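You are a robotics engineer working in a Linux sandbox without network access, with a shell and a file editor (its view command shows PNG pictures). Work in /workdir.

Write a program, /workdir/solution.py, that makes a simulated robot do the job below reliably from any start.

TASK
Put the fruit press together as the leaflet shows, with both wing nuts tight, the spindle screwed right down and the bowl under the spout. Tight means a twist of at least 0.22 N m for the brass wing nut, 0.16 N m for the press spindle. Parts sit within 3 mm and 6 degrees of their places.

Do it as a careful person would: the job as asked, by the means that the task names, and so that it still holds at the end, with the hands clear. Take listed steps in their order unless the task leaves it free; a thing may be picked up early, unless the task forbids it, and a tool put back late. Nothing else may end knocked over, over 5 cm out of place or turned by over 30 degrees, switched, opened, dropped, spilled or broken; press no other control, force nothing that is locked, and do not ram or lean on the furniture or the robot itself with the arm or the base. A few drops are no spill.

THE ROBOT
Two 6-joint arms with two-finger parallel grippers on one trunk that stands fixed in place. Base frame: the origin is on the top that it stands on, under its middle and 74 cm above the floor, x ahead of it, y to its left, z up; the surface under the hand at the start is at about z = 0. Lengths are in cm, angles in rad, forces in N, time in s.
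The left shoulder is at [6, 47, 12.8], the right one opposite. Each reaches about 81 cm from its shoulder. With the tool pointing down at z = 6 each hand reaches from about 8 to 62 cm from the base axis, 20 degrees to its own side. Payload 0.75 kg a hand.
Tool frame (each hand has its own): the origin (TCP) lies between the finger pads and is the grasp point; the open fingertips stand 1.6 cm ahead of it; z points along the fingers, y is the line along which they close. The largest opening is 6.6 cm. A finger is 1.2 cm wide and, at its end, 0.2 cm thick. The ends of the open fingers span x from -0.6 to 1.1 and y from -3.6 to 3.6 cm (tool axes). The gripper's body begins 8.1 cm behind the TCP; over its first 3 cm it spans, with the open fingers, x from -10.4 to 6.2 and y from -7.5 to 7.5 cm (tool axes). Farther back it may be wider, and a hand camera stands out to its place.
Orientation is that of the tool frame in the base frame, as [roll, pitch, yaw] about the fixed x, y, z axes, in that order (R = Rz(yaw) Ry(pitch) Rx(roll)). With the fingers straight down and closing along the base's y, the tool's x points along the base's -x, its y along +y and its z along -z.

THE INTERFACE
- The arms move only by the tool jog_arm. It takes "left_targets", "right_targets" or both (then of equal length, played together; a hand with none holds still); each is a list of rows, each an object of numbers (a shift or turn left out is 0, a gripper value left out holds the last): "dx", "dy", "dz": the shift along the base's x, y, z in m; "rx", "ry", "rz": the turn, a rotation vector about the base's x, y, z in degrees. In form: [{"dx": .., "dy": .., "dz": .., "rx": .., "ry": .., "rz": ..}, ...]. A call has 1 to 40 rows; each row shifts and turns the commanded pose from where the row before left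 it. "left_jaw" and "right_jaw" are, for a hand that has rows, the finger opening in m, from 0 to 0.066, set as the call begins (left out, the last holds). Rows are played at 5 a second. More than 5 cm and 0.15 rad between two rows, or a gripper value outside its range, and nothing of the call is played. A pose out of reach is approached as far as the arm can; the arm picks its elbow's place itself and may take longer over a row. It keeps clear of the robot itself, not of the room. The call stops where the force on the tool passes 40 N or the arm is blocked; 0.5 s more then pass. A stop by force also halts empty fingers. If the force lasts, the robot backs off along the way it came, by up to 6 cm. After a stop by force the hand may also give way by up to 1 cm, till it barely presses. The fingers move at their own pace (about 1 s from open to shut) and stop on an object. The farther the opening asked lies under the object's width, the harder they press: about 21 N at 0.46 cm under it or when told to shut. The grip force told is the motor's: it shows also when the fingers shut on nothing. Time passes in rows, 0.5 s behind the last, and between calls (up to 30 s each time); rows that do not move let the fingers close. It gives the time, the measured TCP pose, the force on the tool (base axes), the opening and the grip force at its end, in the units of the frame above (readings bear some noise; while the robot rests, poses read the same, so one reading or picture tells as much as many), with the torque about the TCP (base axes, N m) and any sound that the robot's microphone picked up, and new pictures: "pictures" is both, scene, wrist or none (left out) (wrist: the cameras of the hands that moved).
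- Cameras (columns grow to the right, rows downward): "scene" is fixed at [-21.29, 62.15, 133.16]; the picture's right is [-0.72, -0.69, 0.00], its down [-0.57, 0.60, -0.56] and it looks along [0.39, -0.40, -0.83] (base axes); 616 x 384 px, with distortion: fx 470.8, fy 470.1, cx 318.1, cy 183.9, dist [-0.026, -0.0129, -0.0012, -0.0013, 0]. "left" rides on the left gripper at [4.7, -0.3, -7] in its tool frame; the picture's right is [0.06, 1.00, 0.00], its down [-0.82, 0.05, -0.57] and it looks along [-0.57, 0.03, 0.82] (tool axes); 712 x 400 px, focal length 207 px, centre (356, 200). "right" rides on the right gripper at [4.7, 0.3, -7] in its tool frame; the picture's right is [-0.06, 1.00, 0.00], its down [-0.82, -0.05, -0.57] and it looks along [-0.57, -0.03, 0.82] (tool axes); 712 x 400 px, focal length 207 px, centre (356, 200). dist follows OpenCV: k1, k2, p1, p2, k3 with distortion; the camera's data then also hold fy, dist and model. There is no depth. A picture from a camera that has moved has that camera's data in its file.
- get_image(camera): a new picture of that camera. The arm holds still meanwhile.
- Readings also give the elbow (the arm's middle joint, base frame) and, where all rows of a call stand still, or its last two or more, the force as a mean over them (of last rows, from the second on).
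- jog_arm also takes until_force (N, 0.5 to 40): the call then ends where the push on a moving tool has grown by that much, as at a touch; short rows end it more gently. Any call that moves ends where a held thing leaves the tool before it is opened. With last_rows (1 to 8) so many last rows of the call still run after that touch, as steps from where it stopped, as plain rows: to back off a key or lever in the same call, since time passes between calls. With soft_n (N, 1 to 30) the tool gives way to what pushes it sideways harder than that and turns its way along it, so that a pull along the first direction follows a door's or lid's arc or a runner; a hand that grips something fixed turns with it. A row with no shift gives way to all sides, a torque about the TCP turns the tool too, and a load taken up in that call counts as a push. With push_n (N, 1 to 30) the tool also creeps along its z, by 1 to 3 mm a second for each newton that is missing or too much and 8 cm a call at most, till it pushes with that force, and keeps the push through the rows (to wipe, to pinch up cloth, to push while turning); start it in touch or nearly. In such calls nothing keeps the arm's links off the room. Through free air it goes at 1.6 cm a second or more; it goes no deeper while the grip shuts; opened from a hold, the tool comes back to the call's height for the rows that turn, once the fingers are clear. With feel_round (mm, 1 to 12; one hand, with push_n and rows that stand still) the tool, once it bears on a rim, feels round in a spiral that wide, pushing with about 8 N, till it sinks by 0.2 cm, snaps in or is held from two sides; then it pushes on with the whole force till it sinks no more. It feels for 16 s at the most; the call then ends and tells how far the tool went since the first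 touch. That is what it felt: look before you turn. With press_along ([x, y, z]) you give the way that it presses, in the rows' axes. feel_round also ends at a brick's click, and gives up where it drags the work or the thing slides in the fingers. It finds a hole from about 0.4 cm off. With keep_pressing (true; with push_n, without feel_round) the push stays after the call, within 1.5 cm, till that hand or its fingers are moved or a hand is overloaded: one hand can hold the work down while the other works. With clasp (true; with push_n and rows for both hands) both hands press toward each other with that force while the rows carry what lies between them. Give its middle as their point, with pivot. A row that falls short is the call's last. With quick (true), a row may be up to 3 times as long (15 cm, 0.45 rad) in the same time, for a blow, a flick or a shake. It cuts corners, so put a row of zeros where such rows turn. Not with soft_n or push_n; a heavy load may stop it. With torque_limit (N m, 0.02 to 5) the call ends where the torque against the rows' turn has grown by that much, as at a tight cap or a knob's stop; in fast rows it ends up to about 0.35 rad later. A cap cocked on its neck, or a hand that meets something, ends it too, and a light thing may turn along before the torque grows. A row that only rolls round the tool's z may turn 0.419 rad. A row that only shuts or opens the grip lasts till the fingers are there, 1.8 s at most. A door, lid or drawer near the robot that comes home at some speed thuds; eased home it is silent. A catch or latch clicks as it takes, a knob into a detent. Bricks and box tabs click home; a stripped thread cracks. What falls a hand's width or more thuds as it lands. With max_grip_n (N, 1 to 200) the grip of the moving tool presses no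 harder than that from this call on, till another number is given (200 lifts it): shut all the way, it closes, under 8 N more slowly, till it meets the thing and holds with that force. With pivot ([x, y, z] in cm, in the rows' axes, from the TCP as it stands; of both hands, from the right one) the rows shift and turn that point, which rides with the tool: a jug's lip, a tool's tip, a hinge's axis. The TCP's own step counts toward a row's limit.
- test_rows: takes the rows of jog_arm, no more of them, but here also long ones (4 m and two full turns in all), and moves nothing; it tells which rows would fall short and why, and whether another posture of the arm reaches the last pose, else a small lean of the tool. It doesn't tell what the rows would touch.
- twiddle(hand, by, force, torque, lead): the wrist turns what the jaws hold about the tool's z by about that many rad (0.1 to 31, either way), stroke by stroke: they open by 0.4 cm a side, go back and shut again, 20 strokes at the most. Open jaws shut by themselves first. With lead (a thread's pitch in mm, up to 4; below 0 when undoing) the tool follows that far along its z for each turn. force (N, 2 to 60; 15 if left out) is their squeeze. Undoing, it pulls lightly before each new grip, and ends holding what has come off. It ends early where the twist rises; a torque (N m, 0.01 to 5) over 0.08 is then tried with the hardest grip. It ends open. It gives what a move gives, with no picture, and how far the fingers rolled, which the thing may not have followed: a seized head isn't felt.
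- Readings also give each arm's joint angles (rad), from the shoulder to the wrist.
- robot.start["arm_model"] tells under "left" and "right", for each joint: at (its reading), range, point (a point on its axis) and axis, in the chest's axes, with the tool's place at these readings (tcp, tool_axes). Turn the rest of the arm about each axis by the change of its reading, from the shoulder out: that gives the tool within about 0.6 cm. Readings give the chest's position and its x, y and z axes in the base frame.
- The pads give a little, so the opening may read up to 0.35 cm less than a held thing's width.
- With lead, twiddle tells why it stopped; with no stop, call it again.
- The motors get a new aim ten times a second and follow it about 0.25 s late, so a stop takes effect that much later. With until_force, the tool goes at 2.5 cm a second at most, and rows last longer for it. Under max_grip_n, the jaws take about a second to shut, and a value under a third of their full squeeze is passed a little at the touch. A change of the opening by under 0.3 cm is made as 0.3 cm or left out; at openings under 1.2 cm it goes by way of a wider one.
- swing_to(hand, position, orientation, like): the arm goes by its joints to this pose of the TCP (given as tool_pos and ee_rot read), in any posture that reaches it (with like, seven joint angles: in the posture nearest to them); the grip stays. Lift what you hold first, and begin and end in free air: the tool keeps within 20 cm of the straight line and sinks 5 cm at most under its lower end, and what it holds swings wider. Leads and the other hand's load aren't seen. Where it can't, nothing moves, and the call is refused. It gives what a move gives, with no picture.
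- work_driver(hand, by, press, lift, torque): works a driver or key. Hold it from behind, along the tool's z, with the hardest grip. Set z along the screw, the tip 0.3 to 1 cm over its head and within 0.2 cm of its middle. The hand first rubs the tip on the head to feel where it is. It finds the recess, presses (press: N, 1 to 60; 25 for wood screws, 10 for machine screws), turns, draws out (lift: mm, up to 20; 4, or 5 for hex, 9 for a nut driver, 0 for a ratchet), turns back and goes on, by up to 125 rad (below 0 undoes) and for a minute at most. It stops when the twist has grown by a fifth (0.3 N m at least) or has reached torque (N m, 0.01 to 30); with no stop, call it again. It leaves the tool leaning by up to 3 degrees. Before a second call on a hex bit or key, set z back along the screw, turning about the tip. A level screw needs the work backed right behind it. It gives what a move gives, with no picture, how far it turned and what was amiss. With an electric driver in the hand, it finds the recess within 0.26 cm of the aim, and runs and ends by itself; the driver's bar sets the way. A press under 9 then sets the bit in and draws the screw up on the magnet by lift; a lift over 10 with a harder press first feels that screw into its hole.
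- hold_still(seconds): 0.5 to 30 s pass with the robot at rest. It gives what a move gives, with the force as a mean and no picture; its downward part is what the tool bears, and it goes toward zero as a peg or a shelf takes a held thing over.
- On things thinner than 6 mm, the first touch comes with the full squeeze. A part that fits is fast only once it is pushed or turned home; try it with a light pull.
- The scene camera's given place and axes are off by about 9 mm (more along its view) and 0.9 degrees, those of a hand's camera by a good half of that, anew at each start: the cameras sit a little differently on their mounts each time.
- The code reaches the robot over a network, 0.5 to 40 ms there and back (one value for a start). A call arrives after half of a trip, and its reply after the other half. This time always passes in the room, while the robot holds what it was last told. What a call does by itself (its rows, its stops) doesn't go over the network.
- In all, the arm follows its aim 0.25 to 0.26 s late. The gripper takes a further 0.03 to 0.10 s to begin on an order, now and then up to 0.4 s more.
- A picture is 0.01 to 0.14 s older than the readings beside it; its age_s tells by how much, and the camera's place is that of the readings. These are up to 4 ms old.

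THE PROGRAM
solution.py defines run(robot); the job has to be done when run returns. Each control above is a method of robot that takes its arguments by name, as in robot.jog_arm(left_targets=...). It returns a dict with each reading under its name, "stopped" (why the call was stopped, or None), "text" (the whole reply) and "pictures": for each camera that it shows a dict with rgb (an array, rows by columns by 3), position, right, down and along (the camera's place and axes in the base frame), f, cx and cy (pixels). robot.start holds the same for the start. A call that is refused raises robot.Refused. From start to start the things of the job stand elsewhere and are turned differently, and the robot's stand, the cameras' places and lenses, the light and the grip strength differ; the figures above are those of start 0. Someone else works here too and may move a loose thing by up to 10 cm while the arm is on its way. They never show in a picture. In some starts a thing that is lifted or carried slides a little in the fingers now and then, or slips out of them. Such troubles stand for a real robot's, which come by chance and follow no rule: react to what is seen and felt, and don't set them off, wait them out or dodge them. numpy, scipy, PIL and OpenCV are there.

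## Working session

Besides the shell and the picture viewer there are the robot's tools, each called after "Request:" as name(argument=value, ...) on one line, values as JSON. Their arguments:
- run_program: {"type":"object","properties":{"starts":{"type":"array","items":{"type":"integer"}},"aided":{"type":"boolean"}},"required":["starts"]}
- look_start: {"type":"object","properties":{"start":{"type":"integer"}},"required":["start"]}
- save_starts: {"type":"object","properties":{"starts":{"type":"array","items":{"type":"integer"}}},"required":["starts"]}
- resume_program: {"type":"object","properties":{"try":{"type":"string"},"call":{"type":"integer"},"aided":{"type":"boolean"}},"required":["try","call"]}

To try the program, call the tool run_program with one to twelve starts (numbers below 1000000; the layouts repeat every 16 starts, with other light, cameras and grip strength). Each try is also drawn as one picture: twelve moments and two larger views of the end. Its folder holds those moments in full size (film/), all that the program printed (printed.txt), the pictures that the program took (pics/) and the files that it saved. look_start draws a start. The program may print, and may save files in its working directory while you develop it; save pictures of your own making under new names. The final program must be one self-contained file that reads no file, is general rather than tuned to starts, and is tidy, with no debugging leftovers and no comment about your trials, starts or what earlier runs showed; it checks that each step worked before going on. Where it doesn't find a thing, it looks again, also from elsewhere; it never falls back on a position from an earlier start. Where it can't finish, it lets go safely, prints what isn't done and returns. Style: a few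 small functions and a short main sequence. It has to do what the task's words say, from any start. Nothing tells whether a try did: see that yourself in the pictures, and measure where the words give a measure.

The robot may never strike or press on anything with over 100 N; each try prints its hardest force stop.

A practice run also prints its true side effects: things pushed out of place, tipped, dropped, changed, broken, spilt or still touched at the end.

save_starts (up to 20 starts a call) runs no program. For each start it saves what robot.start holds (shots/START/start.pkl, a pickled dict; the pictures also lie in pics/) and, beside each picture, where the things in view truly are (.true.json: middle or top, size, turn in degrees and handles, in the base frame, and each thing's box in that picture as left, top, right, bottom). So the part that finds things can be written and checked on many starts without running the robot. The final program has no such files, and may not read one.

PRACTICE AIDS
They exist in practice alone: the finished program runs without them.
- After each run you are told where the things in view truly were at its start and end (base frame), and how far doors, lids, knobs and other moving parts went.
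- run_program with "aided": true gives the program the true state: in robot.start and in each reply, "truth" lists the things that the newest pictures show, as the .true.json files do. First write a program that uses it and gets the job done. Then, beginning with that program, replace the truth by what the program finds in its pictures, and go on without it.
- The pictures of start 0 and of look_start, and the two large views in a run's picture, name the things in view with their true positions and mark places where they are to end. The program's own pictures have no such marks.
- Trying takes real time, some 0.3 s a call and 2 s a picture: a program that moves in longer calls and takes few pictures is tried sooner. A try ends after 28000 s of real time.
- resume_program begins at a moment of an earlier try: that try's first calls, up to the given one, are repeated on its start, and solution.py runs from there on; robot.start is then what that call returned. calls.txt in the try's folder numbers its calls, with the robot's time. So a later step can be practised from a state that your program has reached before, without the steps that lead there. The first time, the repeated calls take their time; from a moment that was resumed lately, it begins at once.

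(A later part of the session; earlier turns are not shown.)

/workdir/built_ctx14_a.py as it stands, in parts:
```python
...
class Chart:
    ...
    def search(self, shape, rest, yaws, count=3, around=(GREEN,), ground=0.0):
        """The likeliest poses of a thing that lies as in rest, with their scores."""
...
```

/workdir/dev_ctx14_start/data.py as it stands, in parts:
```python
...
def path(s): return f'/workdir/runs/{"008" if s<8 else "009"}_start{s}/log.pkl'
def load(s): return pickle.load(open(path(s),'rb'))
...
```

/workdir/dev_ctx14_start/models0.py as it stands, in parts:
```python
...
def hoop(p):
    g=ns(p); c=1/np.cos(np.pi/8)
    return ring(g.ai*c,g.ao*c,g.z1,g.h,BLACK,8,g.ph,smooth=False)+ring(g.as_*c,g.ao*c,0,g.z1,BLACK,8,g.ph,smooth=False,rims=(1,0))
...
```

View /workdir/v/ev057a.png

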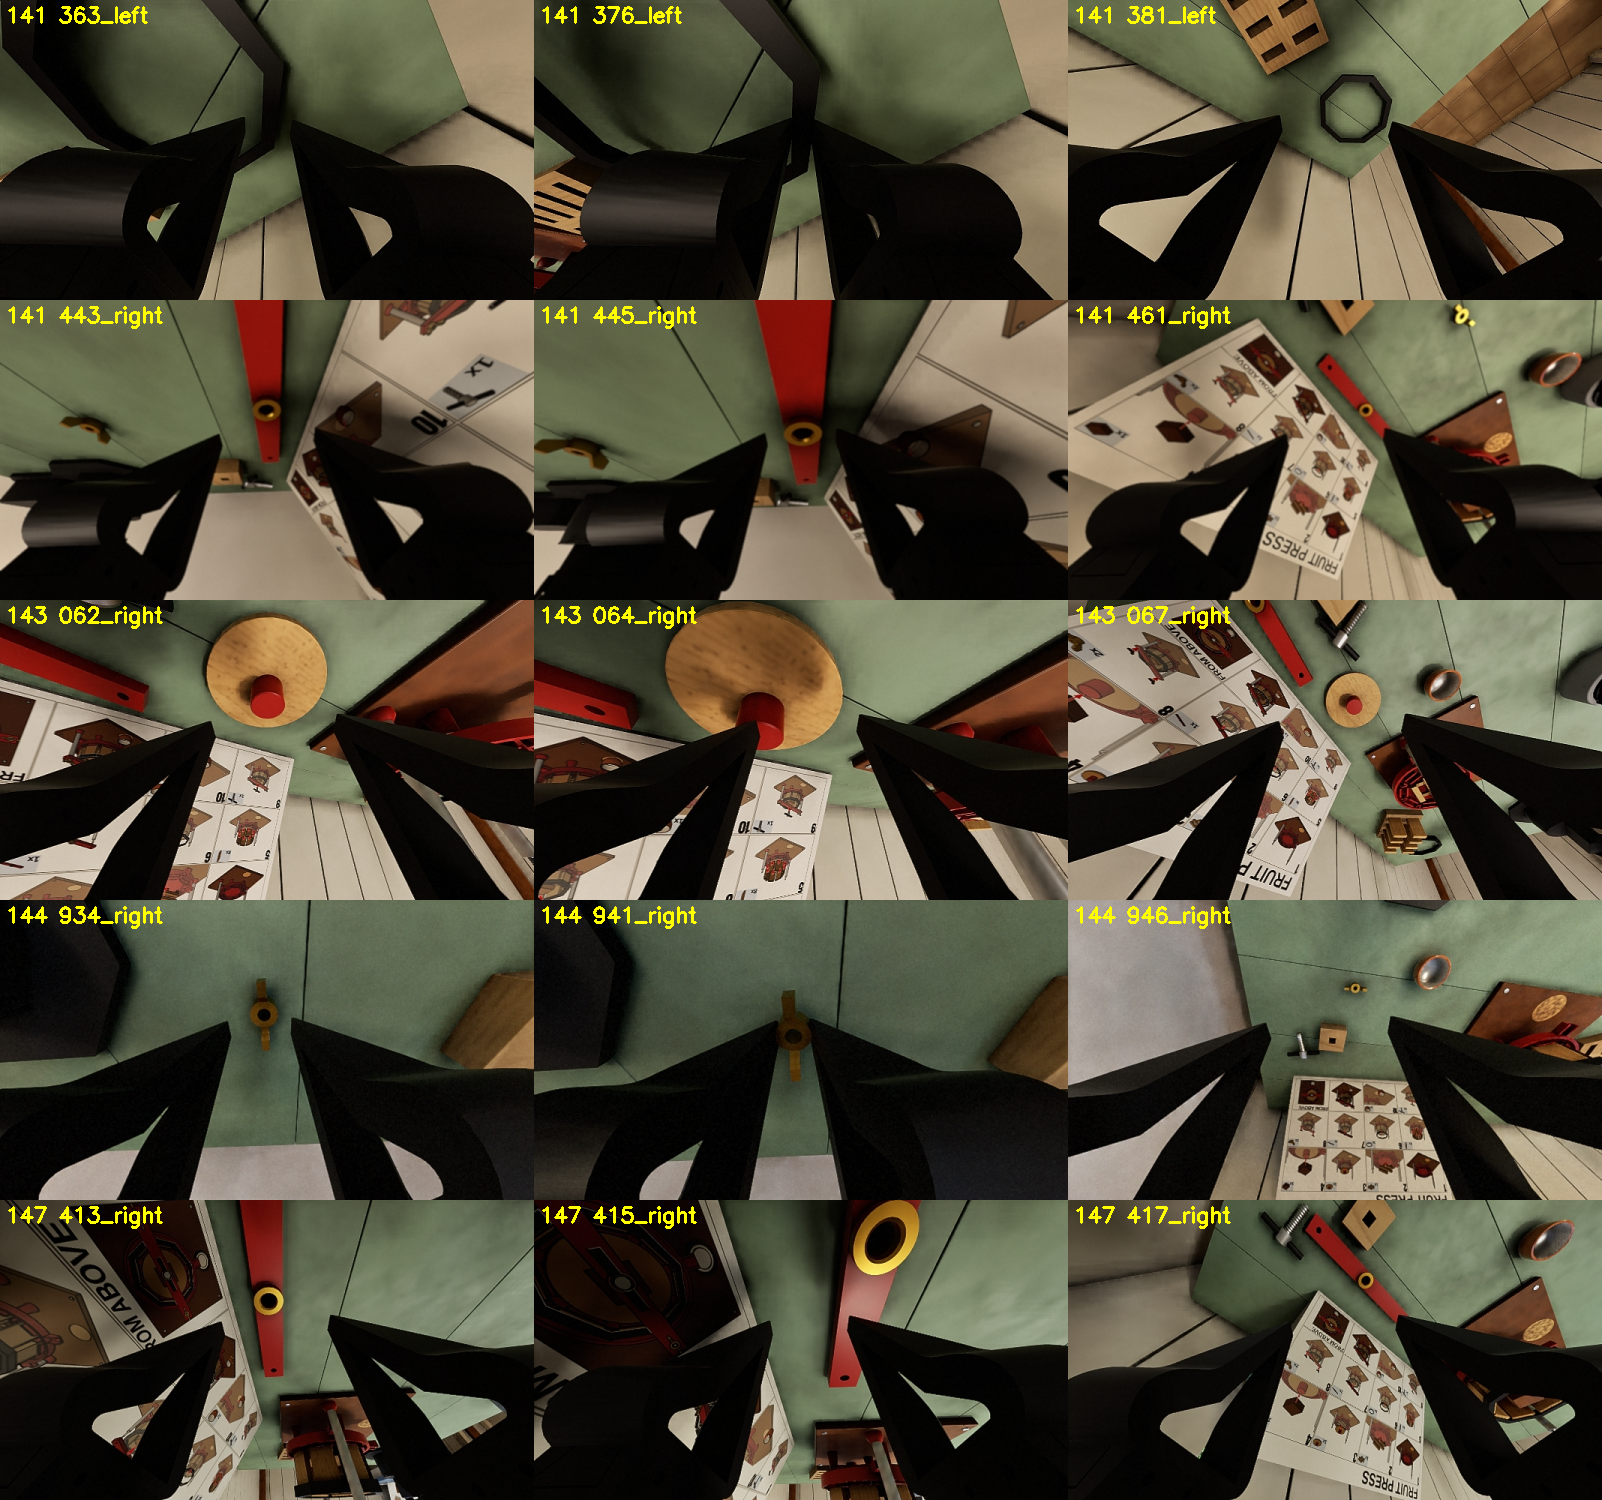

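View /workdir/v/ev057b.png

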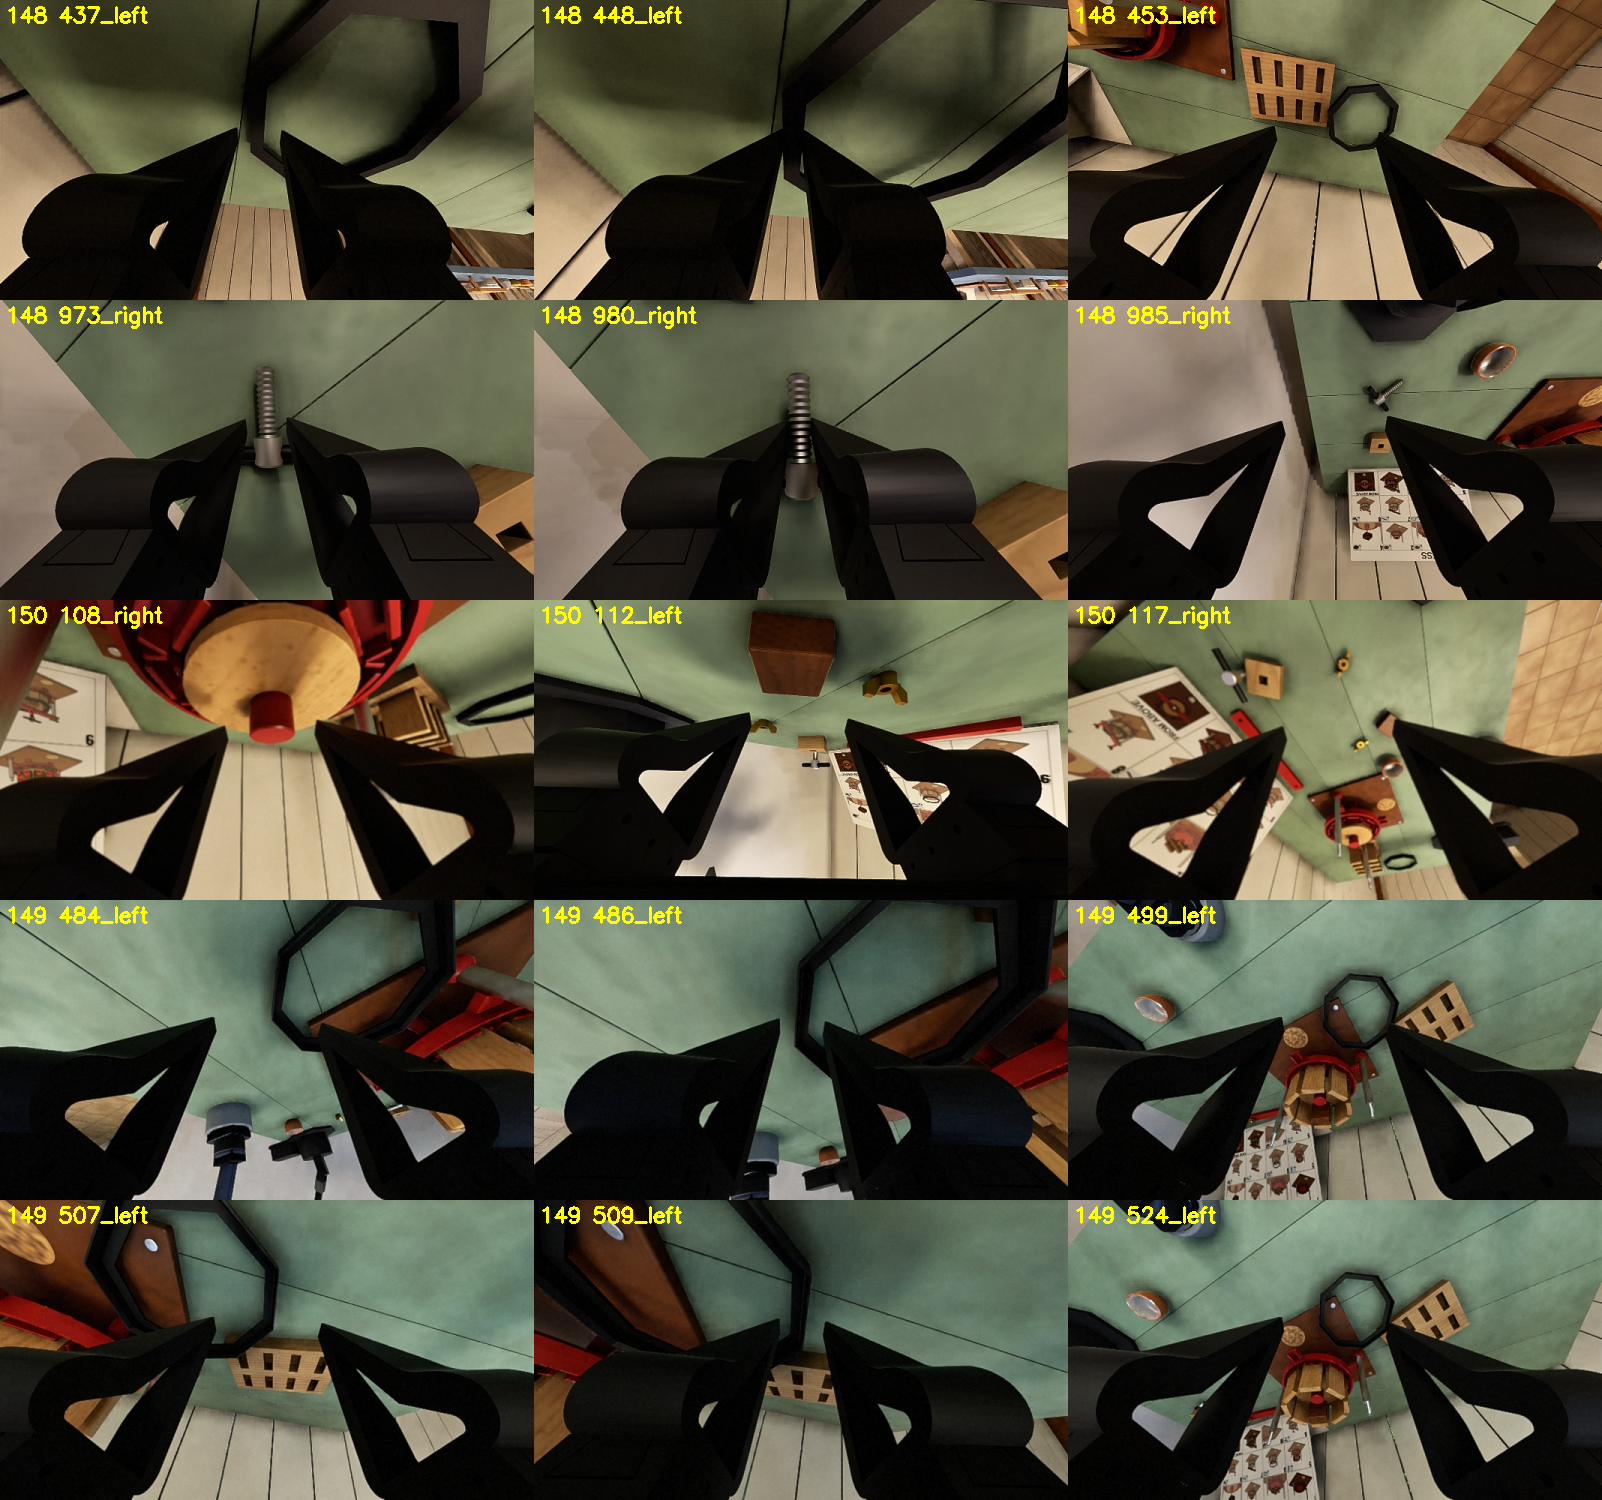

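```bash
cd /workdir/runs; python - <<'E'
import glob,re,collections
C=collections.Counter(); N=collections.Counter(); n=0
for f in sorted(glob.glob('04[1-7]*/notes.txt')+glob.glob('054*/notes.txt')):
    L=open(f).read().split('\n'); kind=None; n+=1
    for i,l in enumerate(L):
        m=re.search(r'PLAN (\w+)',l)
        if m: kind=m[1]; N[kind]+=1; p=i
        if 'MISHAP' in l and ('left the tool' in l or 'not in the fingers' in l):
            C[kind]+=1
            if kind=='hoop':
                print(f.split('/')[0],'|',L[p][:70]); 
                for x in L[p+1:i+1]:
                    if re.search('width|held|SLID|travel|MISHAP|at grasp',x): print('      ',x[:130])
                r=[x for x in L[i:] if 'RELOCATE' in x]; print('      ',r[0][:110] if r else '')
print(n,'runs'); print({k:(C[k],N[k]) for k in N})
E
```

```text
041_start16 | [487] PLAN hoop 8.12 left 1.15 tilt 8 [12.  16.5  0. ] up1.0 False
       [487] travel right [0.4, 3.1] 30
       [488] travel left [3.1] 16
       [500] at grasp [-0.5 -0.7 -3.3 -0.2 -0.   0.4] [2.3 0.2 1.2]
       [502] width 1.1
       [504] held [0.61 0.59 0.47 0.52] [ 0.1  0.   0.2 -0.3  0.1 -0.2] hang -1.7 t2
       [504] travel left [1.0, 2.5, 2.0] 26
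       [505] !! '' stopped in row 24 (left hand): the held thing left the tool; the commanded pose is now the measured one []
       [505] MISHAP stopped in row 24 (left hand): the held thing left the tool; the commanded pose is now the measured one T [20.3 13.7 
       [514] RELOCATE hoop [19.2  14.19  0.85] t0 T [20.3 13.7  0.9] y162 t0 f0.0
042_start48 | [547] PLAN hoop 4.01 right 1.15 tilt 8 [ 0.  0. 13.] up1.0 True
       [547] travel left [1.5] 21
       [548] travel right [2.1] 26
       [556] at grasp [-0.9 -0.   0.6  0.2  0.1 -0.2] [-2.  -7.1  0.6]
       [558] width 1.12
       [560] SLID [0.56 0.57 0.57 0.52] [-0.1 -0.   0.5  1.8 -0.   0.1] hang -2.3 t3
       [560] travel right [0.5, 1.3, 3.1, 1.1] 40
       [561] !! '' stopped in row 26 (right hand): the held thing left the tool; the commanded pose is now the measured one ['heard: thud
       [561] MISHAP stopped in row 26 (right hand): the held thing left the tool; the commanded pose is now the measured one T [30.5  3.2
       [573] RELOCATE hoop [29.41  3.44  4.27] t23 T [30.5  3.2  4.5] y101 t28 f-0.2
042_start50 | [357] PLAN hoop 4.01 left 1.15 tilt 8 [ 0.  0. 13.] up1.0 True
       [357] travel left [0.8, 2.7] 28
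       [365] at grasp [ 1.4  0.8 -2.6  0.5 -0.1  0.1] [-0.8 -0.1  0.6]
       [367] width 1.1
       [369] held [0.65 0.62 0.53 0.55] [ 0.2 -0.  -0.   0.2  0.1 -0.1] hang -1.4 t0
       [369] travel left [1.4, 2.3, 3.1, 1.1] 34
       [370] !! '' stopped in row 18 (left hand): the held thing left the tool; the commanded pose is now the measured one ['heard: thud'
       [370] MISHAP stopped in row 18 (left hand): the held thing left the tool; the commanded pose is now the measured one T [49.6 27.2 
       [376] RELOCATE hoop [48.99 27.42  1.93] t9 T [49.6 27.2  2.1] y116 t9 f-0.5
042_start52 | [492] PLAN hoop 4.01 left 1.15 tilt 8 [ 0.  0. 13.] up1.0 True
       [492] travel left [0.9, 2.4] 25
       [499] at grasp [-0.6  0.2  1.   0.1 -0.3 -0.1] [0.7 0.1 0.8]
       [501] width 1.11
       [503] SLID [0.52 0.5  0.56 0.44] [-0.2 -0.   0.3  1.2 -0.1 -0.2] hang -1.8 t0
       [503] travel left [1.0, 2.7, 3.1, 1.1] 43
       [504] !! '' stopped in row 8 (left hand): the held thing left the tool; the commanded pose is now the measured one []
       [504] MISHAP stopped in row 8 (left hand): the held thing left the tool; the commanded pose is now the measured one T [50.6 45.8  
       [510] RELOCATE hoop [50.31 46.29  0.85] t0 T [50.6 45.8  0.9] y176 t0 f0.0
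042_start52 | [510] PLAN hoop 4.01 left 1.15 tilt 8 [ 0.  0. 13.] up1.0 True
       [510] travel left [3.1] 18
       [519] at grasp [-0.4  0.4  0.7 -0.3 -0.1  0.6] [ 1.2 -0.1  0.8]
       [521] width 1.11
       [523] SLID [0.54 0.52 0.56 0.49] [-0.1 -0.   0.6  1.4 -0.2 -0.2] hang -1.9 t0
       [523] travel left [0.8, 3.0, 1.1] 47
       [524] !! '' stopped in row 31 (left hand): the held thing left the tool; the commanded pose is now the measured one []
       [524] MISHAP stopped in row 31 (left hand): the held thing left the tool; the commanded pose is now the measured one T [26.9 29.1 
       [574] RELOCATE hoop LOST T [13.5 34.8  5.8] y8 t142 f-1.3
044_start69 | [428] PLAN hoop 4.06 left 1.15 tilt 8 [ 0.  0. 13.] up1.0 True
       [428] travel left [0.4, 2.1, 3.1] 35
       [438] at grasp [-0.2  0.9  0.1  0.3 -0.2 -0.1] [-5.4  0.1  0.2]
       [440] width 1.12
       [442] SLID [0.41 0.48 0.58 0.52] [-0.2 -0.   0.9  3.1 -0.2 -0.1] hang -2.3 t4
       [442] travel left [-0.5, 1.9, 1.1] 48
       [443] !! '' stopped in row 7 (left hand): the held thing left the tool; the commanded pose is now the measured one []
       [443] MISHAP stopped in row 7 (left hand): the held thing left the tool; the commanded pose is now the measured one T [63.4 48.9  
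       [449] RELOCATE hoop [63.4  48.88  0.85] t0 T [63.4 48.9  0.9] y108 t0 f0.0
045_start80 | [532] PLAN hoop 8.14 left 1.15 tilt 8 [12.  16.5  0. ] up1.0 False
       [532] travel right [0.7, 3.1] 22
       [533] travel left [3.1] 16
       [545] at grasp [ 1.5 -0.1  1.6  0.4 -0.3 -0.6] [-5.3  1.3  0.2]
       [547] width 1.1
       [549] held [0.5  0.47 0.41 0.35] [-0.1  0.   0.   0.8  0.1 -0.2] hang -2.3 t2
       [549] travel left [0.2, 2.4, 2.0] 33
       [550] !! '' stopped in row 19 (left hand): the held thing left the tool; the commanded pose is now the measured one []
       [550] MISHAP stopped in row 19 (left hand): the held thing left the tool; the commanded pose is now the measured one T [57.5 31.3 
       [556] RELOCATE hoop [56.22 32.19  0.85] t0 T [57.5 31.3  0.9] y179 t0 f0.0
045_start85 | [371] PLAN hoop 4.06 left 1.15 tilt 8 [ 0.  0. 13.] up1.0 True
       [371] travel left [0.4, 2.1] 35
       [380] at grasp [ 1.3 -0.2  0.4  0.1 -0.   0.1] [-5.6  0.1  0.7]
       [382] width 1.1
       [384] SLID [0.51 0.62 0.62 0.55] [-0.   0.   0.7  2.2 -0.6 -0.2] hang -2.2 t3
       [384] travel left [-0.5, 2.7, 3.0, 1.1] 38
       [385] !! '' stopped in row 9 (left hand): the held thing left the tool; the commanded pose is now the measured one []
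       [385] MISHAP stopped in row 9 (left hand): the held thing left the tool; the commanded pose is now the measured one T [62.7 48.9  
       [391] RELOCATE hoop [62.85 48.91  0.85] t0 T [62.7 48.9  0.9] y108 t0 f0.0
047_start96 | [506] PLAN hoop 4.1 right 1.15 tilt 8 [ 0.  0. 13.] up1.0 True
       [506] travel left [2.1] 18
       [507] travel right [2.7] 22
       [516] at grasp [ 0.   0.5 -3.7  0.2  0.8 -0. ] [ 0.1 -4.  -0.3]
       [518] width 1.12
       [520] held [0.66 0.63 0.61 0.56] [-0.3  0.  -0.1 -0.2  0.1 -0.1] hang -1.6 t1
       [520] travel right [1.0, 2.6, 2.7, 1.1] 31
       [521] !! '' stopped in row 9 (right hand): the held thing left the tool; the commanded pose is now the measured one []
       [521] MISHAP stopped in row 9 (right hand): the held thing left the tool; the commanded pose is now the measured one T [13.8 14.6 
       [531] RELOCATE hoop [12.7  14.93  0.85] t0 T [13.8 14.6  0.9] y159 t0 f0.0
054_start133 | [455] PLAN hoop 4.05 left 1.15 tilt 8 [ 0.  0. 13.] up1.0 True
       [455] travel left [0.4, 2.8, 3.1] 30
       [464] at grasp [-0.2 -0.7  1.5 -0.1  0.1 -0.2] [0.4 0.3 1.2]
       [466] width 1.1
       [468] SLID [0.4  0.51 0.57 0.46] [ 0.1  0.1  0.9  2.1  0.1 -0.3] hang -2.1 t3
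       [468] travel left [-0.5, 2.7, 3.1, 1.1] 39
       [469] !! '' stopped in row 40 (left hand): the held thing left the tool; the commanded pose is now the measured one []
       [469] MISHAP stopped in row 40 (left hand): the held thing left the tool; the commanded pose is now the measured one T [43.1 -1.8 
       [519] RELOCATE hoop [43.2  -1.81 12.91] t35 T [43.1 -1.8 12.9] y22 t35 f6.0
73 runs
{'grid': (6, 96), 'plate': (2, 93), 'block': (2, 81), 'stave': (7, 683), 'hoop': (10, 89), 'beam': (5, 101), 'nut': (0, 209), 'spindle': (1, 80), 'bowl': (2, 67)}
```

```bash
cd /workdir; python - <<'E'
import glob,os,numpy as np,cv2
def pic(s,n):
    f=glob.glob(f'runs/057_start{s}/pics/{n:03d}_*.png')[0]
    im=(255*(cv2.imread(f)/255)**.55).astype(np.uint8); cv2.putText(im,f'{s} {os.path.basename(f)[:-4]}',(5,22),0,.7,(0,255,255),2); return im
cv2.imwrite('v/hoop149.png',np.vstack([np.hstack([pic(149,459),pic(149,468)]),np.hstack([pic(149,484),pic(149,507)]),np.hstack([pic(149,563),pic(149,774)])]))
E
```

```text
(no output)
```

View /workdir/v/hoop149.png

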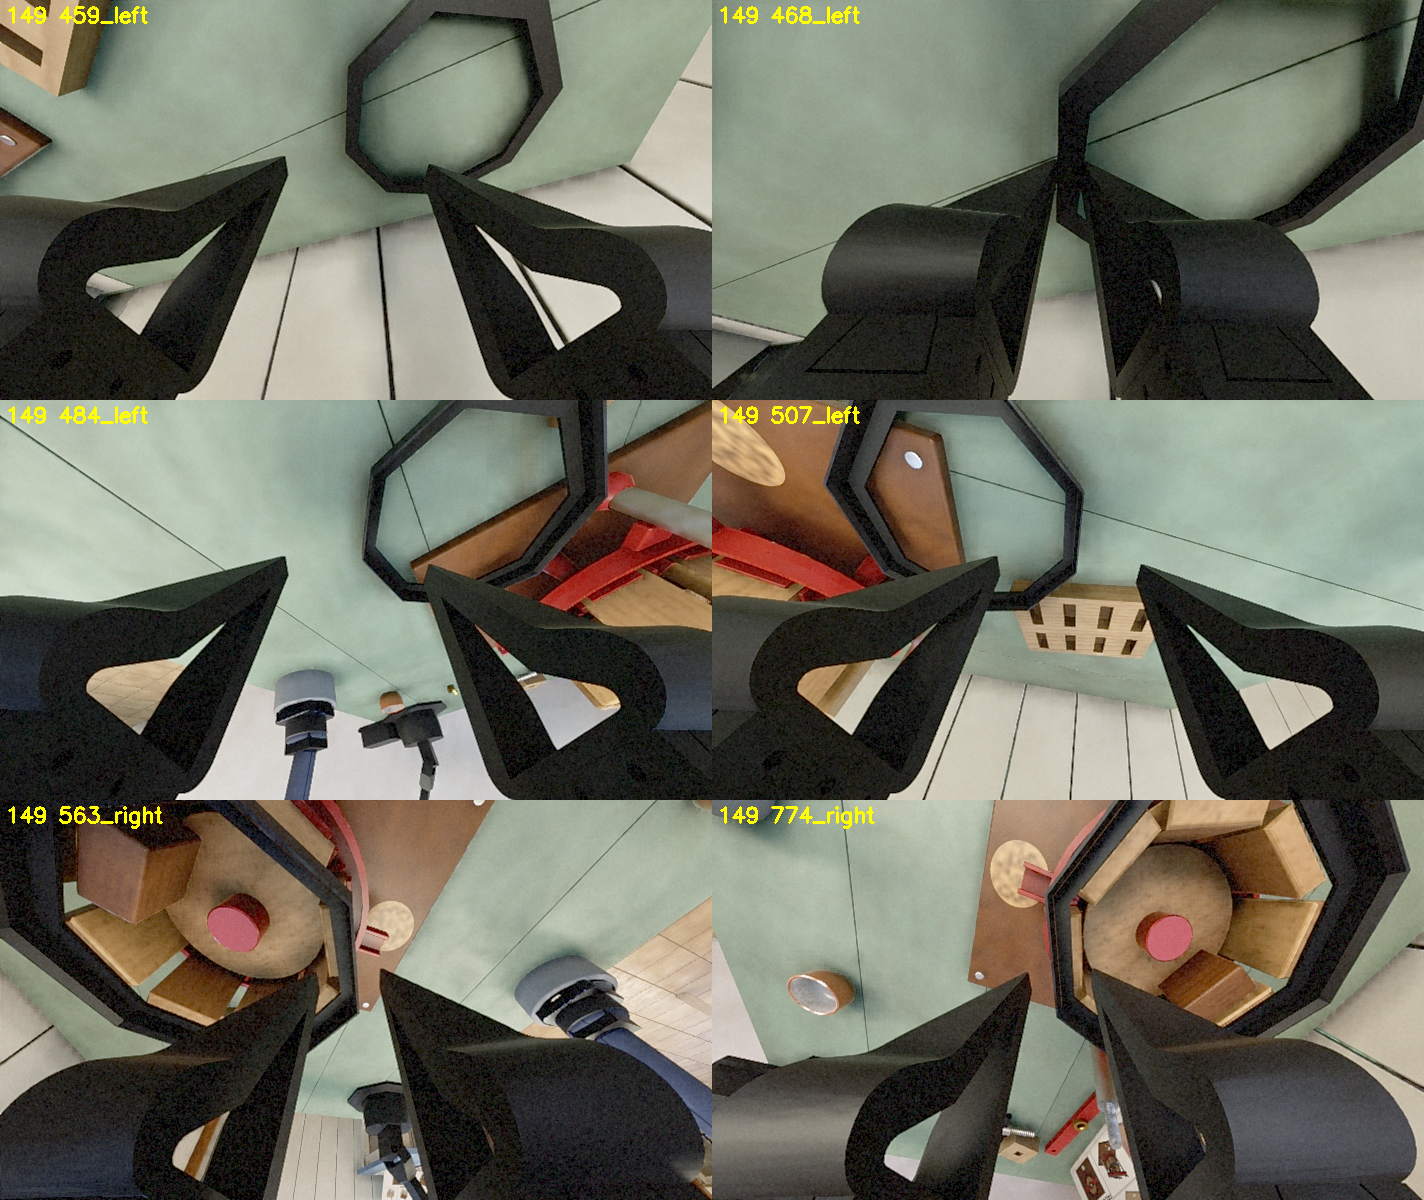

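```bash
cd /workdir/runs; python - <<'E'
import glob,re,collections,pickle
rows=collections.defaultdict(list)
for f in sorted(glob.glob('04[1-7]*/notes.txt')+glob.glob('054*/notes.txt')):
    s=int(f.split('/')[0].split('start')[1]); L=open(f).read().split('\n'); kind=None; k=0; drops=[]; hoop=[]
    for i,l in enumerate(L):
        m=re.search(r'PLAN (\w+) \S+ (\w+)',l)
        if m:
            kind=m[1]; k+=1
            if kind=='hoop': hoop.append(m[2][0]+':')
        if kind=='hoop':
            m=re.search(r'width ([\d.]+)',l)
            if m: hoop[-1]+='w'+m[1]
            m=re.search(r'(held|SLID) .*hang (\S+) t(\d+)',l)
            if m: hoop[-1]+=' %s/t%s'%(m[2],m[3])
        if 'MISHAP' in l and ('left the tool' in l or 'not in the fingers' in l):
            m=re.search(r'row (\d+)',l); drops.append('%s#%d r%s'%(kind,k,m[1] if m else '?'))
            if kind=='hoop': hoop[-1]+=' DROP'
    log=pickle.load(open(f.replace('notes.txt','log.pkl'),'rb'))[1]
    F=max(max(r['left_finger_force'],r['right_finger_force']) for c,kw,r in log)
    rows[s%16].append('  %3d F%.0f %-34s %s'%(s,F,' '.join(drops),' | '.join(hoop)))
for k in sorted(rows): print('layout',k); print('\n'.join(rows[k]))
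E
```

```text
layout 0
   16 F34 hoop#19 r24                        l:w1.1 -1.7/t2 DROP | r:w1.1 -2.0/t2 -1.8/t0 -1.8/t1
   48 F24 stave#16 r5 hoop#22 r26            l:w1.12 -1.9/t3 -2.0/t1 | r:w1.12 -2.3/t3 DROP | r:w1.12 -1.2/t28 -1.9/t1 -1.8/t0
   64 F34                                    l:w1.11 -2.0/t2 -1.8/t1 | r:w1.11 -1.9/t1 -1.7/t1 -1.8/t1
   80 F34 hoop#20 r19                        l:w1.1 -2.3/t2 DROP | l:w1.1 -1.7/t1 -1.8/t1 | r:w1.1 -1.7/t1 -1.7/t1 -1.7/t1 -1.6/t1
   96 F32 hoop#20 r9                         l:w1.12 -1.9/t2 -2.2/t2 | r:w1.12 -1.6/t1 DROP | r:w1.12 -2.2/t2 -1.9/t1 -2.0/t2
  128 F34 beam#21 r8 spindle#26 r6           l:w1.11 -2.0/t2 -1.6/t1 | r:w1.11 -1.9/t1 -1.7/t1 -1.8/t1
layout 1
   17 F34                                    l:w1.1 -1.4/t1 -1.7/t1 -1.7/t1
   49 F28                                    l:w1.12 -1.6/t1 -1.9/t1 -1.8/t1
   65 F33                                    l:w1.12 -1.7/t1 -1.8/t1 -1.8/t1
   81 F34                                    l:w1.11 -1.5/t0 -1.7/t1 -1.7/t1
   97 F32                                    l:w1.1 -1.5/t1 -1.6/t1 -1.6/t1
  129 F34                                    l:w1.12 -1.5/t1 -1.7/t1 -1.8/t1
layout 2
   50 F29 block#3 r9 hoop#13 r18             l:w1.1 -1.4/t0 DROP | l:w1.1 -0.6/t9 -1.6/t1 -1.4/t1
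   66 F25                                    l:w1.12 -1.8/t1 -2.2/t2 -2.0/t1
   82 F28                                    l:w1.12 -1.6/t0 -2.0/t1 -1.8/t0
   98 F32                                    l:w1.1 -1.3/t1 -2.5/t3 -2.1/t1
  130 F24                                    l:w1.12 -1.9/t1 -2.1/t1 -2.1/t1
layout 3
   19 F32 grid#1 r7                          
   51 F29 grid#1 r13 grid#2 r6 grid#4 r8     l:w1.11 -1.9/t2 -2.0/t2 -1.8/t0
   67 F25                                    l:w1.12 -1.6/t1 -1.9/t1 -1.8/t1 -1.7/t0
   83 F34                                    l:w1.1 -2.1/t2 -2.5/t3 -2.2/t1
   83 F34                                    
   99 F34                                    l:w1.11 -1.4/t1 -1.8/t1 -1.8/t1
  131 F34                                    l:w1.09 -1.7/t1 -2.0/t1 -2.1/t2
layout 4
   20 F0                                    
   52 F31 hoop#13 r8 hoop#14 r31             l:w1.11 -1.8/t0 DROP | l:w1.11 -1.9/t0 DROP
   68 F28 beam#16 r9                         l: | l:w1.12 -1.9/t2 -1.8/t1 -1.7/t0
   84 F28 beam#15 r7                         l:w1.12 -1.7/t0 -2.0/t2 -1.9/t1
  100 F32                                    l:w1.1 -1.6/t0 -1.9/t2 -1.8/t1
  132 F23                                    l:w1.12 -1.6/t0 -1.9/t2 -1.9/t1
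layout 5
   53 F34                                    l:w1.1 -2.0/t2 -2.0/t1 -2.1/t1
   69 F32 hoop#14 r7                         l:w1.12 -2.3/t4 DROP | l:w1.12 -1.9/t3 -2.2/t1 -2.0/t0
   85 F31 hoop#13 r9                         l:w1.1 -2.2/t3 DROP | l:w1.1 -2.0/t3 -1.9/t1 -2.0/t1
  101 F34                                    l:w1.1 -1.8/t2 -2.5/t3 -2.1/t1
  133 F34 hoop#14 r40                        l:w1.1 -2.1/t3 DROP | r:w1.1 -3.6/t35 -1.7/t1 -1.6/t1
layout 6
   22 F31 plate#3 r13                        l:w1.11 -1.7/t1 -1.8/t1 -1.7/t1
   70 F24 beam#13 r10                        l:w1.12 -1.6/t0 -1.8/t1 -1.8/t1
   86 F26                                    l:w1.11 -1.9/t1 -1.9/t0 -1.9/t1
  102 F34                                    l:w1.11 -1.6/t0 -1.8/t1 -1.8/t1
  134 F25 stave#4 r9                         l:w1.12 -1.6/t0 -1.5/t1 -1.6/t1
layout 7
   23 F22                                    l:w1.12 -2.0/t1 -1.8/t1 -1.8/t1 -1.8/t1
   55 F34 beam#14 r8                         l:w1.12 -1.9/t0 -1.7/t1 -1.7/t0
   87 F34                                    l:w1.1 -2.1/t1 -1.8/t1 -1.8/t1
  103 F34                                    l:w1.1 -1.8/t0 -1.8/t1 -1.7/t1
  135 F22                                    l:w1.12 -2.0/t2 -1.7/t1 -1.7/t1
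layout 8
   24 F34                                    l:w1.1 -1.4/t1 -1.7/t1 | r:w1.1 -1.3/t1 -1.5/t1 -1.5/t1
   56 F31                                    l:w1.12 -1.7/t0 -2.1/t2 | r:w1.12 -1.6/t1 -1.8/t1 -1.9/t1 -1.8/t1
   72 F34 grid#1 r6 plate#5 r7               l:w1.1 -1.6/t0 -1.9/t2 | r:w1.1 -1.8/t2 -1.8/t1 -1.9/t1
   88 F34                                    l:w1.11 -1.7/t0 -2.1/t2 | r:w1.11 -1.9/t2 -1.8/t0 -1.9/t1
  136 F22 block#4 r5 stave#19 r20            
layout 9
   41 F25 bowl#20 r6                         l:w1.12 -2.0/t2 -2.8/t6 -2.3/t2
   73 F34                                    l:w1.12 -2.1/t1 -2.0/t1 -2.0/t1
   89 F34 grid#1 r7                          l:w1.12 -1.9/t1 -1.7/t1 -1.8/t1
  137 F34                                    l:w2.83 | l:w1.12 -1.8/t1 -2.0/t1 -2.0/t2
layout 10
   42 F34                                    l:w1.1 -1.7/t0 -1.6/t1 -1.6/t0
   74 F34                                    l:w1.11 -1.9/t0 -1.8/t1 -1.7/t0
   90 F34                                    l:w1.1 -2.1/t1 -1.8/t1 -1.7/t1
  138 F34                                    l:w1.1 -1.8/t0 -1.6/t1 -1.6/t1
layout 11
   43 F34                                    l:w1.12 -1.8/t1 -1.8/t1 -1.8/t1
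   75 F34                                    l:w1.1 -1.8/t0 -2.2/t2 -2.1/t1
   91 F34 bowl#20 r8                         l:w1.1 -1.7/t0 -1.7/t1 -1.8/t1 -1.7/t1
  139 F25 stave#11 r37 stave#12 r5 stave#13 r9 l:w1.12 -1.6/t0 -1.6/t1 -1.6/t1
layout 12
   60 F29 stave#8 r9                         l:w1.12 -1.8/t1 -1.9/t1 -1.8/t1
   76 F34                                    l:w2.78 | l:w1.1 -1.9/t1 -1.8/t1 -1.7/t0
   92 F22                                    l:w1.12 -2.0/t2 -1.8/t1 -1.8/t1
layout 13
   61 F26                                    l:w1.12 -1.6/t0 -1.8/t1 -1.7/t1
   93 F34                                    l:w1.12 -1.8/t1 -1.9/t2 -1.9/t1
layout 14
   46 F0                                    
   62 F32                                    l:w1.11 -1.9/t2 -2.2/t2 -2.1/t1
   94 F32                                    l:w1.09 -1.6/t1 -2.1/t2 -2.0/t1
layout 15
   47 F25                                    l:w1.12 -2.0/t1 -2.0/t1 -2.0/t1
   63 F24                                    l:w1.11 -1.8/t0 -1.8/t1 -1.7/t1
   95 F34                                    l:w1.11 -1.7/t1 -2.3/t2 -2.2/t1 -2.0/t1
```

```bash
cd /workdir/runs; python - <<'E'
import glob,re,collections,numpy as np
S=collections.defaultdict(list); H=[]
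def nums(s): return np.array([float(x) for x in s.split()])
for f in sorted(glob.glob('04[1-7]*/notes.txt')+glob.glob('054*/notes.txt')):
    s=int(f.split('/')[0].split('start')[1]); L=open(f).read().split('\n'); kind=None
    for i,l in enumerate(L):
        m=re.search(r'PLAN (\w+) \S+ (\w+) \S+ tilt (\d+)',l)
        if m: kind=m[1]; looks=0; cur=dict(s=s,arm=m[2][0],tilt=m[3],drop='',later=[])
        m=re.search(r'spot hoop \S+ \[(.*?)\]',l)
        if m and looks==0: cur['rise']=max(0,-nums(m[1])[2])
        m=re.search(r'at grasp \[(.*?)\]',l)
        if m: cur['at']=nums(m[1])[2]
        m=re.search(r'(held|SLID) \[.*?\] \[(.*?)\]',l)
        if m:
            d=nums(m[2]); looks+=1
            if looks==2: S[kind].append((d[2],np.linalg.norm(d[3:]),s))
            if kind=='hoop':
                if looks==1: cur['first']=d; H.append(cur)
                else: cur['later'].append(d)
        if kind=='hoop' and 'MISHAP' in l and 'left the tool' in l: cur['drop']='DROP r'+re.search(r'row (\d+)',l)[1]
for k,v in S.items():
    v=np.array(v); big=v[abs(v[:,0])>1.2]; print(k,len(v),'slides',len(big),np.sort(big[:,0]).round(1))
for c in sorted(H,key=lambda c:c['rise']+c['at']):
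    print('%4d L%-2d %s t%-2s shallow %+.1f (rise %.1f) first dz %.1f roll %.1f'%(c['s'],c['s']%16,c['arm'],c['tilt'],c['rise']+c['at'],c['rise'],c['first'][2],c['first'][3]), c['drop'] or 'then dz %.1f roll %.1f'%tuple(c['later'][0][2:4]) if c['drop'] or c['later'] else '')
E
```

```text
grid 84 slides 10 [2.3 2.5 2.6 4.1 4.8 5.8 6.  6.  6.3 6.8]
plate 73 slides 3 [2.  5.1 7.1]
block 77 slides 2 [2.  3.6]
stave 665 slides 49 [-1.7 -1.4  1.3  1.5  1.5  1.6  1.7  2.   2.   2.3  2.3  2.6  2.6  2.8
  3.2  3.3  3.4  3.4  3.5  3.5  3.5  3.6  3.6  3.6  3.7  3.9  4.1  4.4
  4.6  4.7  4.7  4.9  4.9  5.   5.   5.   5.2  5.5  5.8  5.8  6.   6.1
  6.2  7.2  8.1  9.6 12.4 12.4 14.6]
hoop 76 slides 6 [1.4 1.9 2.4 3.5 3.6 4.8]
beam 95 slides 3 [2.7 3.3 4.3]
nut 180 slides 3 [3.  3.5 7.1]
spindle 64 slides 1 [1.3]
bowl 64 slides 2 [2.2 5.4]
  50 L2  l t7  shallow -3.7 (rise 0.0) first dz 0.3 roll 0.3 then dz 0.1 roll -0.1
  96 L0  r t8  shallow -3.7 (rise 0.0) first dz -0.1 roll -0.2 DROP r9
  16 L0  l t8  shallow -3.3 (rise 0.0) first dz 0.2 roll -0.3 DROP r24
  24 L8  r t8  shallow -2.6 (rise 1.3) first dz -0.3 roll -1.2 then dz 0.1 roll 0.1
  97 L1  l t8  shallow -2.4 (rise 0.0) first dz 0.3 roll 0.6 then dz 0.0 roll -0.1
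 133 L5  r t42 shallow -2.4 (rise 0.0) first dz 0.7 roll 0.3 then dz 0.2 roll -0.4
  98 L2  l t8  shallow -2.3 (rise 0.7) first dz 0.0 roll 0.6 then dz 4.8 roll -2.3
 100 L4  l t8  shallow -2.0 (rise 0.0) first dz -0.3 roll 0.3 then dz 0.1 roll 0.2
 134 L6  l t8  shallow -2.0 (rise 0.1) first dz 0.6 roll -0.4 then dz 0.1 roll -0.1
 139 L11 l t8  shallow -2.0 (rise 0.0) first dz 0.2 roll 0.4 then dz 0.0 roll -0.1
  42 L10 l t16 shallow -1.9 (rise 0.0) first dz -0.3 roll -0.2 then dz 0.1 roll 0.2
  80 L0  l t8  shallow -1.9 (rise 0.0) first dz -0.3 roll 0.4 then dz -0.1 roll -0.1
  50 L2  l t8  shallow -1.8 (rise 0.8) first dz -0.0 roll 0.2 DROP r18
 138 L10 l t16 shallow -1.8 (rise 0.0) first dz 0.1 roll -0.1 then dz 0.0 roll 0.3
  41 L9  l t8  shallow -1.6 (rise 0.0) first dz 0.4 roll 0.5 then dz 1.9 roll 3.2
  80 L0  r t8  shallow -1.6 (rise 0.0) first dz 0.4 roll -0.3 then dz -0.0 roll -0.1
  91 L11 l t8  shallow -1.5 (rise 0.0) first dz -0.0 roll -0.0 then dz 0.0 roll -0.0
  96 L0  r t8  shallow -1.3 (rise 0.0) first dz 0.0 roll 0.3 then dz 0.1 roll 0.1
 129 L1  l t8  shallow -1.3 (rise 0.0) first dz -0.1 roll 0.5 then dz -0.1 roll 0.1
  89 L9  l t8  shallow -1.1 (rise 0.0) first dz 0.5 roll -0.5 then dz -0.0 roll 0.1
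  99 L3  l t8  shallow -1.1 (rise 0.8) first dz 0.3 roll 0.7 then dz 0.1 roll -0.0
  65 L1  l t8  shallow -0.9 (rise 0.0) first dz -0.0 roll 0.0 then dz -0.0 roll -0.1
  22 L6  l t8  shallow -0.8 (rise 0.0) first dz 0.1 roll -0.5 then dz 0.1 roll -0.2
  74 L10 l t16 shallow -0.8 (rise 0.0) first dz 0.2 roll 0.3 then dz 0.0 roll 0.2
  90 L10 l t16 shallow -0.8 (rise 0.0) first dz 0.6 roll 0.7 then dz 0.1 roll 0.3
  43 L11 l t8  shallow -0.7 (rise 0.0) first dz -0.6 roll 0.4 then dz 0.0 roll -0.1
  63 L15 l t8  shallow -0.7 (rise 0.0) first dz 0.0 roll -0.3 then dz -0.0 roll -0.2
  67 L3  l t8  shallow -0.7 (rise 1.3) first dz 0.3 roll -0.6 then dz 0.3 roll -0.5
  76 L12 l t8  shallow -0.7 (rise 0.0) first dz 0.2 roll 0.4 then dz 0.1 roll 0.2
 102 L6  l t8  shallow -0.7 (rise 0.0) first dz 0.2 roll 0.6 then dz 0.0 roll -0.1
  16 L0  r t8  shallow -0.6 (rise 0.0) first dz -0.2 roll -0.4 then dz 0.1 roll -0.1
  48 L0  l t8  shallow -0.5 (rise 0.0) first dz 0.2 roll -0.3 then dz 0.4 roll -0.7
  49 L1  l t8  shallow -0.5 (rise 0.0) first dz -0.2 roll 0.5 then dz 0.1 roll -0.1
  60 L12 l t8  shallow -0.5 (rise 0.0) first dz 0.1 roll 0.5 then dz 0.1 roll 0.1
  81 L1  l t8  shallow -0.5 (rise 0.0) first dz -0.2 roll 0.1 then dz 0.0 roll -0.1
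  88 L8  r t8  shallow -0.5 (rise 0.0) first dz 0.0 roll -0.1 then dz 0.1 roll 0.1
  72 L8  r t8  shallow -0.4 (rise 0.7) first dz -0.4 roll 0.1 then dz 0.1 roll 0.1
  17 L1  l t8  shallow -0.4 (rise 0.0) first dz -0.6 roll 0.5 then dz -0.0 roll -0.1
  72 L8  l t8  shallow -0.3 (rise 0.1) first dz 0.8 roll 0.1 then dz 0.0 roll -0.1
 103 L7  l t8  shallow -0.2 (rise 0.0) first dz 0.2 roll 0.3 then dz 0.1 roll -0.1
  96 L0  l t8  shallow -0.2 (rise 0.0) first dz 0.1 roll -0.2 then dz 3.6 roll 2.5
 137 L9  l t8  shallow -0.2 (rise 0.0) first dz 0.1 roll -0.0 then dz 0.2 roll 0.0
  23 L7  l t8  shallow -0.1 (rise 0.0) first dz 0.3 roll 0.4 then dz 0.1 roll 0.2
  70 L6  l t8  shallow -0.1 (rise 0.0) first dz 0.1 roll 0.0 then dz 0.0 roll -0.1
 128 L0  l t8  shallow -0.1 (rise 0.0) first dz 0.6 roll 0.2 then dz 0.2 roll 0.1
 132 L4  l t8  shallow -0.1 (rise 0.0) first dz -0.0 roll 0.6 then dz 0.1 roll 0.3
  92 L12 l t8  shallow +0.0 (rise 0.0) first dz -0.1 roll 1.9 then dz 0.2 roll 0.4
 128 L0  r t8  shallow +0.0 (rise 0.0) first dz -0.1 roll 0.1 then dz 0.1 roll 0.1
  68 L4  l t8  shallow +0.1 (rise 0.0) first dz 0.4 roll 0.7 then dz -0.0 roll 0.2
  75 L11 l t8  shallow +0.1 (rise 0.0) first dz 0.4 roll 0.1 then dz 2.4 roll -1.7
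  86 L6  l t8  shallow +0.1 (rise 0.1) first dz 0.9 roll -1.4 then dz 0.1 roll -0.2
  55 L7  l t8  shallow +0.2 (rise 0.0) first dz 0.2 roll 0.0 then dz -0.0 roll 0.2
  84 L4  l t8  shallow +0.2 (rise 0.0) first dz 0.0 roll 0.8 then dz 0.1 roll 0.3
  61 L13 l t8  shallow +0.2 (rise 0.8) first dz 0.5 roll -0.8 then dz 0.1 roll -0.1
  82 L2  l t8  shallow +0.3 (rise 0.9) first dz 0.3 roll -0.9 then dz 0.2 roll -0.2
  93 L13 l t8  shallow +0.3 (rise 0.8) first dz 0.5 roll -0.8 then dz 0.1 roll -0.1
  24 L8  l t8  shallow +0.5 (rise 0.6) first dz 0.2 roll 0.6 then dz -0.0 roll -0.0
  56 L8  l t8  shallow +0.5 (rise 0.3) first dz 1.2 roll -0.2 then dz -0.3 roll -0.2
  56 L8  r t8  shallow +0.5 (rise 0.9) first dz -0.0 roll -0.7 then dz 0.1 roll 0.1
  64 L0  r t8  shallow +0.5 (rise 0.0) first dz 0.2 roll -0.4 then dz 0.0 roll 0.0
  73 L9  l t8  shallow +0.5 (rise 0.0) first dz -0.2 roll -0.3 then dz 0.1 roll 0.1
  88 L8  l t8  shallow +0.5 (rise 1.2) first dz 0.5 roll -0.4 then dz -0.0 roll -0.1
  48 L0  r t8  shallow +0.6 (rise 0.0) first dz 0.5 roll 1.8 DROP r26
  87 L7  l t8  shallow +0.6 (rise 0.0) first dz 0.2 roll -0.3 then dz -0.2 roll -0.7
  47 L15 l t8  shallow +0.7 (rise 0.0) first dz 0.2 roll -0.8 then dz 0.1 roll -0.2
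  51 L3  l t8  shallow +0.7 (rise 0.2) first dz 0.3 roll -0.8 then dz 0.2 roll -0.6
  52 L4  l t8  shallow +0.7 (rise 0.0) first dz 0.6 roll 1.4 DROP r31
 135 L7  l t8  shallow +0.7 (rise 0.0) first dz -0.0 roll -0.7 then dz -0.1 roll -0.2
  95 L15 l t8  shallow +0.9 (rise 0.0) first dz 0.2 roll 0.2 then dz 3.5 roll -2.1
 130 L2  l t8  shallow +0.9 (rise 0.5) first dz 0.1 roll -1.6 then dz 0.1 roll -0.1
  52 L4  l t8  shallow +1.0 (rise 0.0) first dz 0.3 roll 1.2 DROP r8
  66 L2  l t8  shallow +1.1 (rise 1.0) first dz 0.1 roll -0.4 then dz 0.1 roll -0.2
 131 L3  l t8  shallow +1.2 (rise 2.2) first dz 0.4 roll -0.2 then dz 0.1 roll -0.1
  48 L0  r t8  shallow +1.4 (rise 0.0) first dz -2.1 roll -0.3 then dz 0.2 roll -0.5
  85 L5  l t8  shallow +1.4 (rise 3.4) first dz 0.4 roll 2.1 then dz 0.2 roll 0.1
  64 L0  l t8  shallow +1.6 (rise 1.3) first dz -0.0 roll 0.5 then dz 0.3 roll 0.2
  80 L0  l t8  shallow +1.6 (rise 0.0) first dz 0.0 roll 0.8 DROP r19
  94 L14 l t8  shallow +1.7 (rise 2.9) first dz 0.7 roll -1.1 then dz 0.1 roll -0.1
  62 L14 l t8  shallow +1.9 (rise 2.3) first dz 1.4 roll -1.4 then dz 0.1 roll -0.2
  83 L3  l t8  shallow +2.8 (rise 0.9) first dz -0.3 roll -0.7 then dz 0.8 roll -2.4
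  53 L5  l t8  shallow +3.1 (rise 3.4) first dz 0.8 roll 0.8 then dz -0.1 roll 0.5
 101 L5  l t8  shallow +3.3 (rise 4.1) first dz 0.6 roll 1.4 then dz 1.4 roll 3.3
  85 L5  l t8  shallow +3.6 (rise 3.2) first dz 0.7 roll 2.2 DROP r9
  69 L5  l t8  shallow +4.0 (rise 3.9) first dz 0.9 roll 3.1 DROP r7
  69 L5  l t8  shallow +4.7 (rise 4.5) first dz 0.5 roll 2.3 then dz 0.0 roll 1.8
 133 L5  l t8  shallow +5.3 (rise 3.8) first dz 0.9 roll 2.1 DROP r40
```

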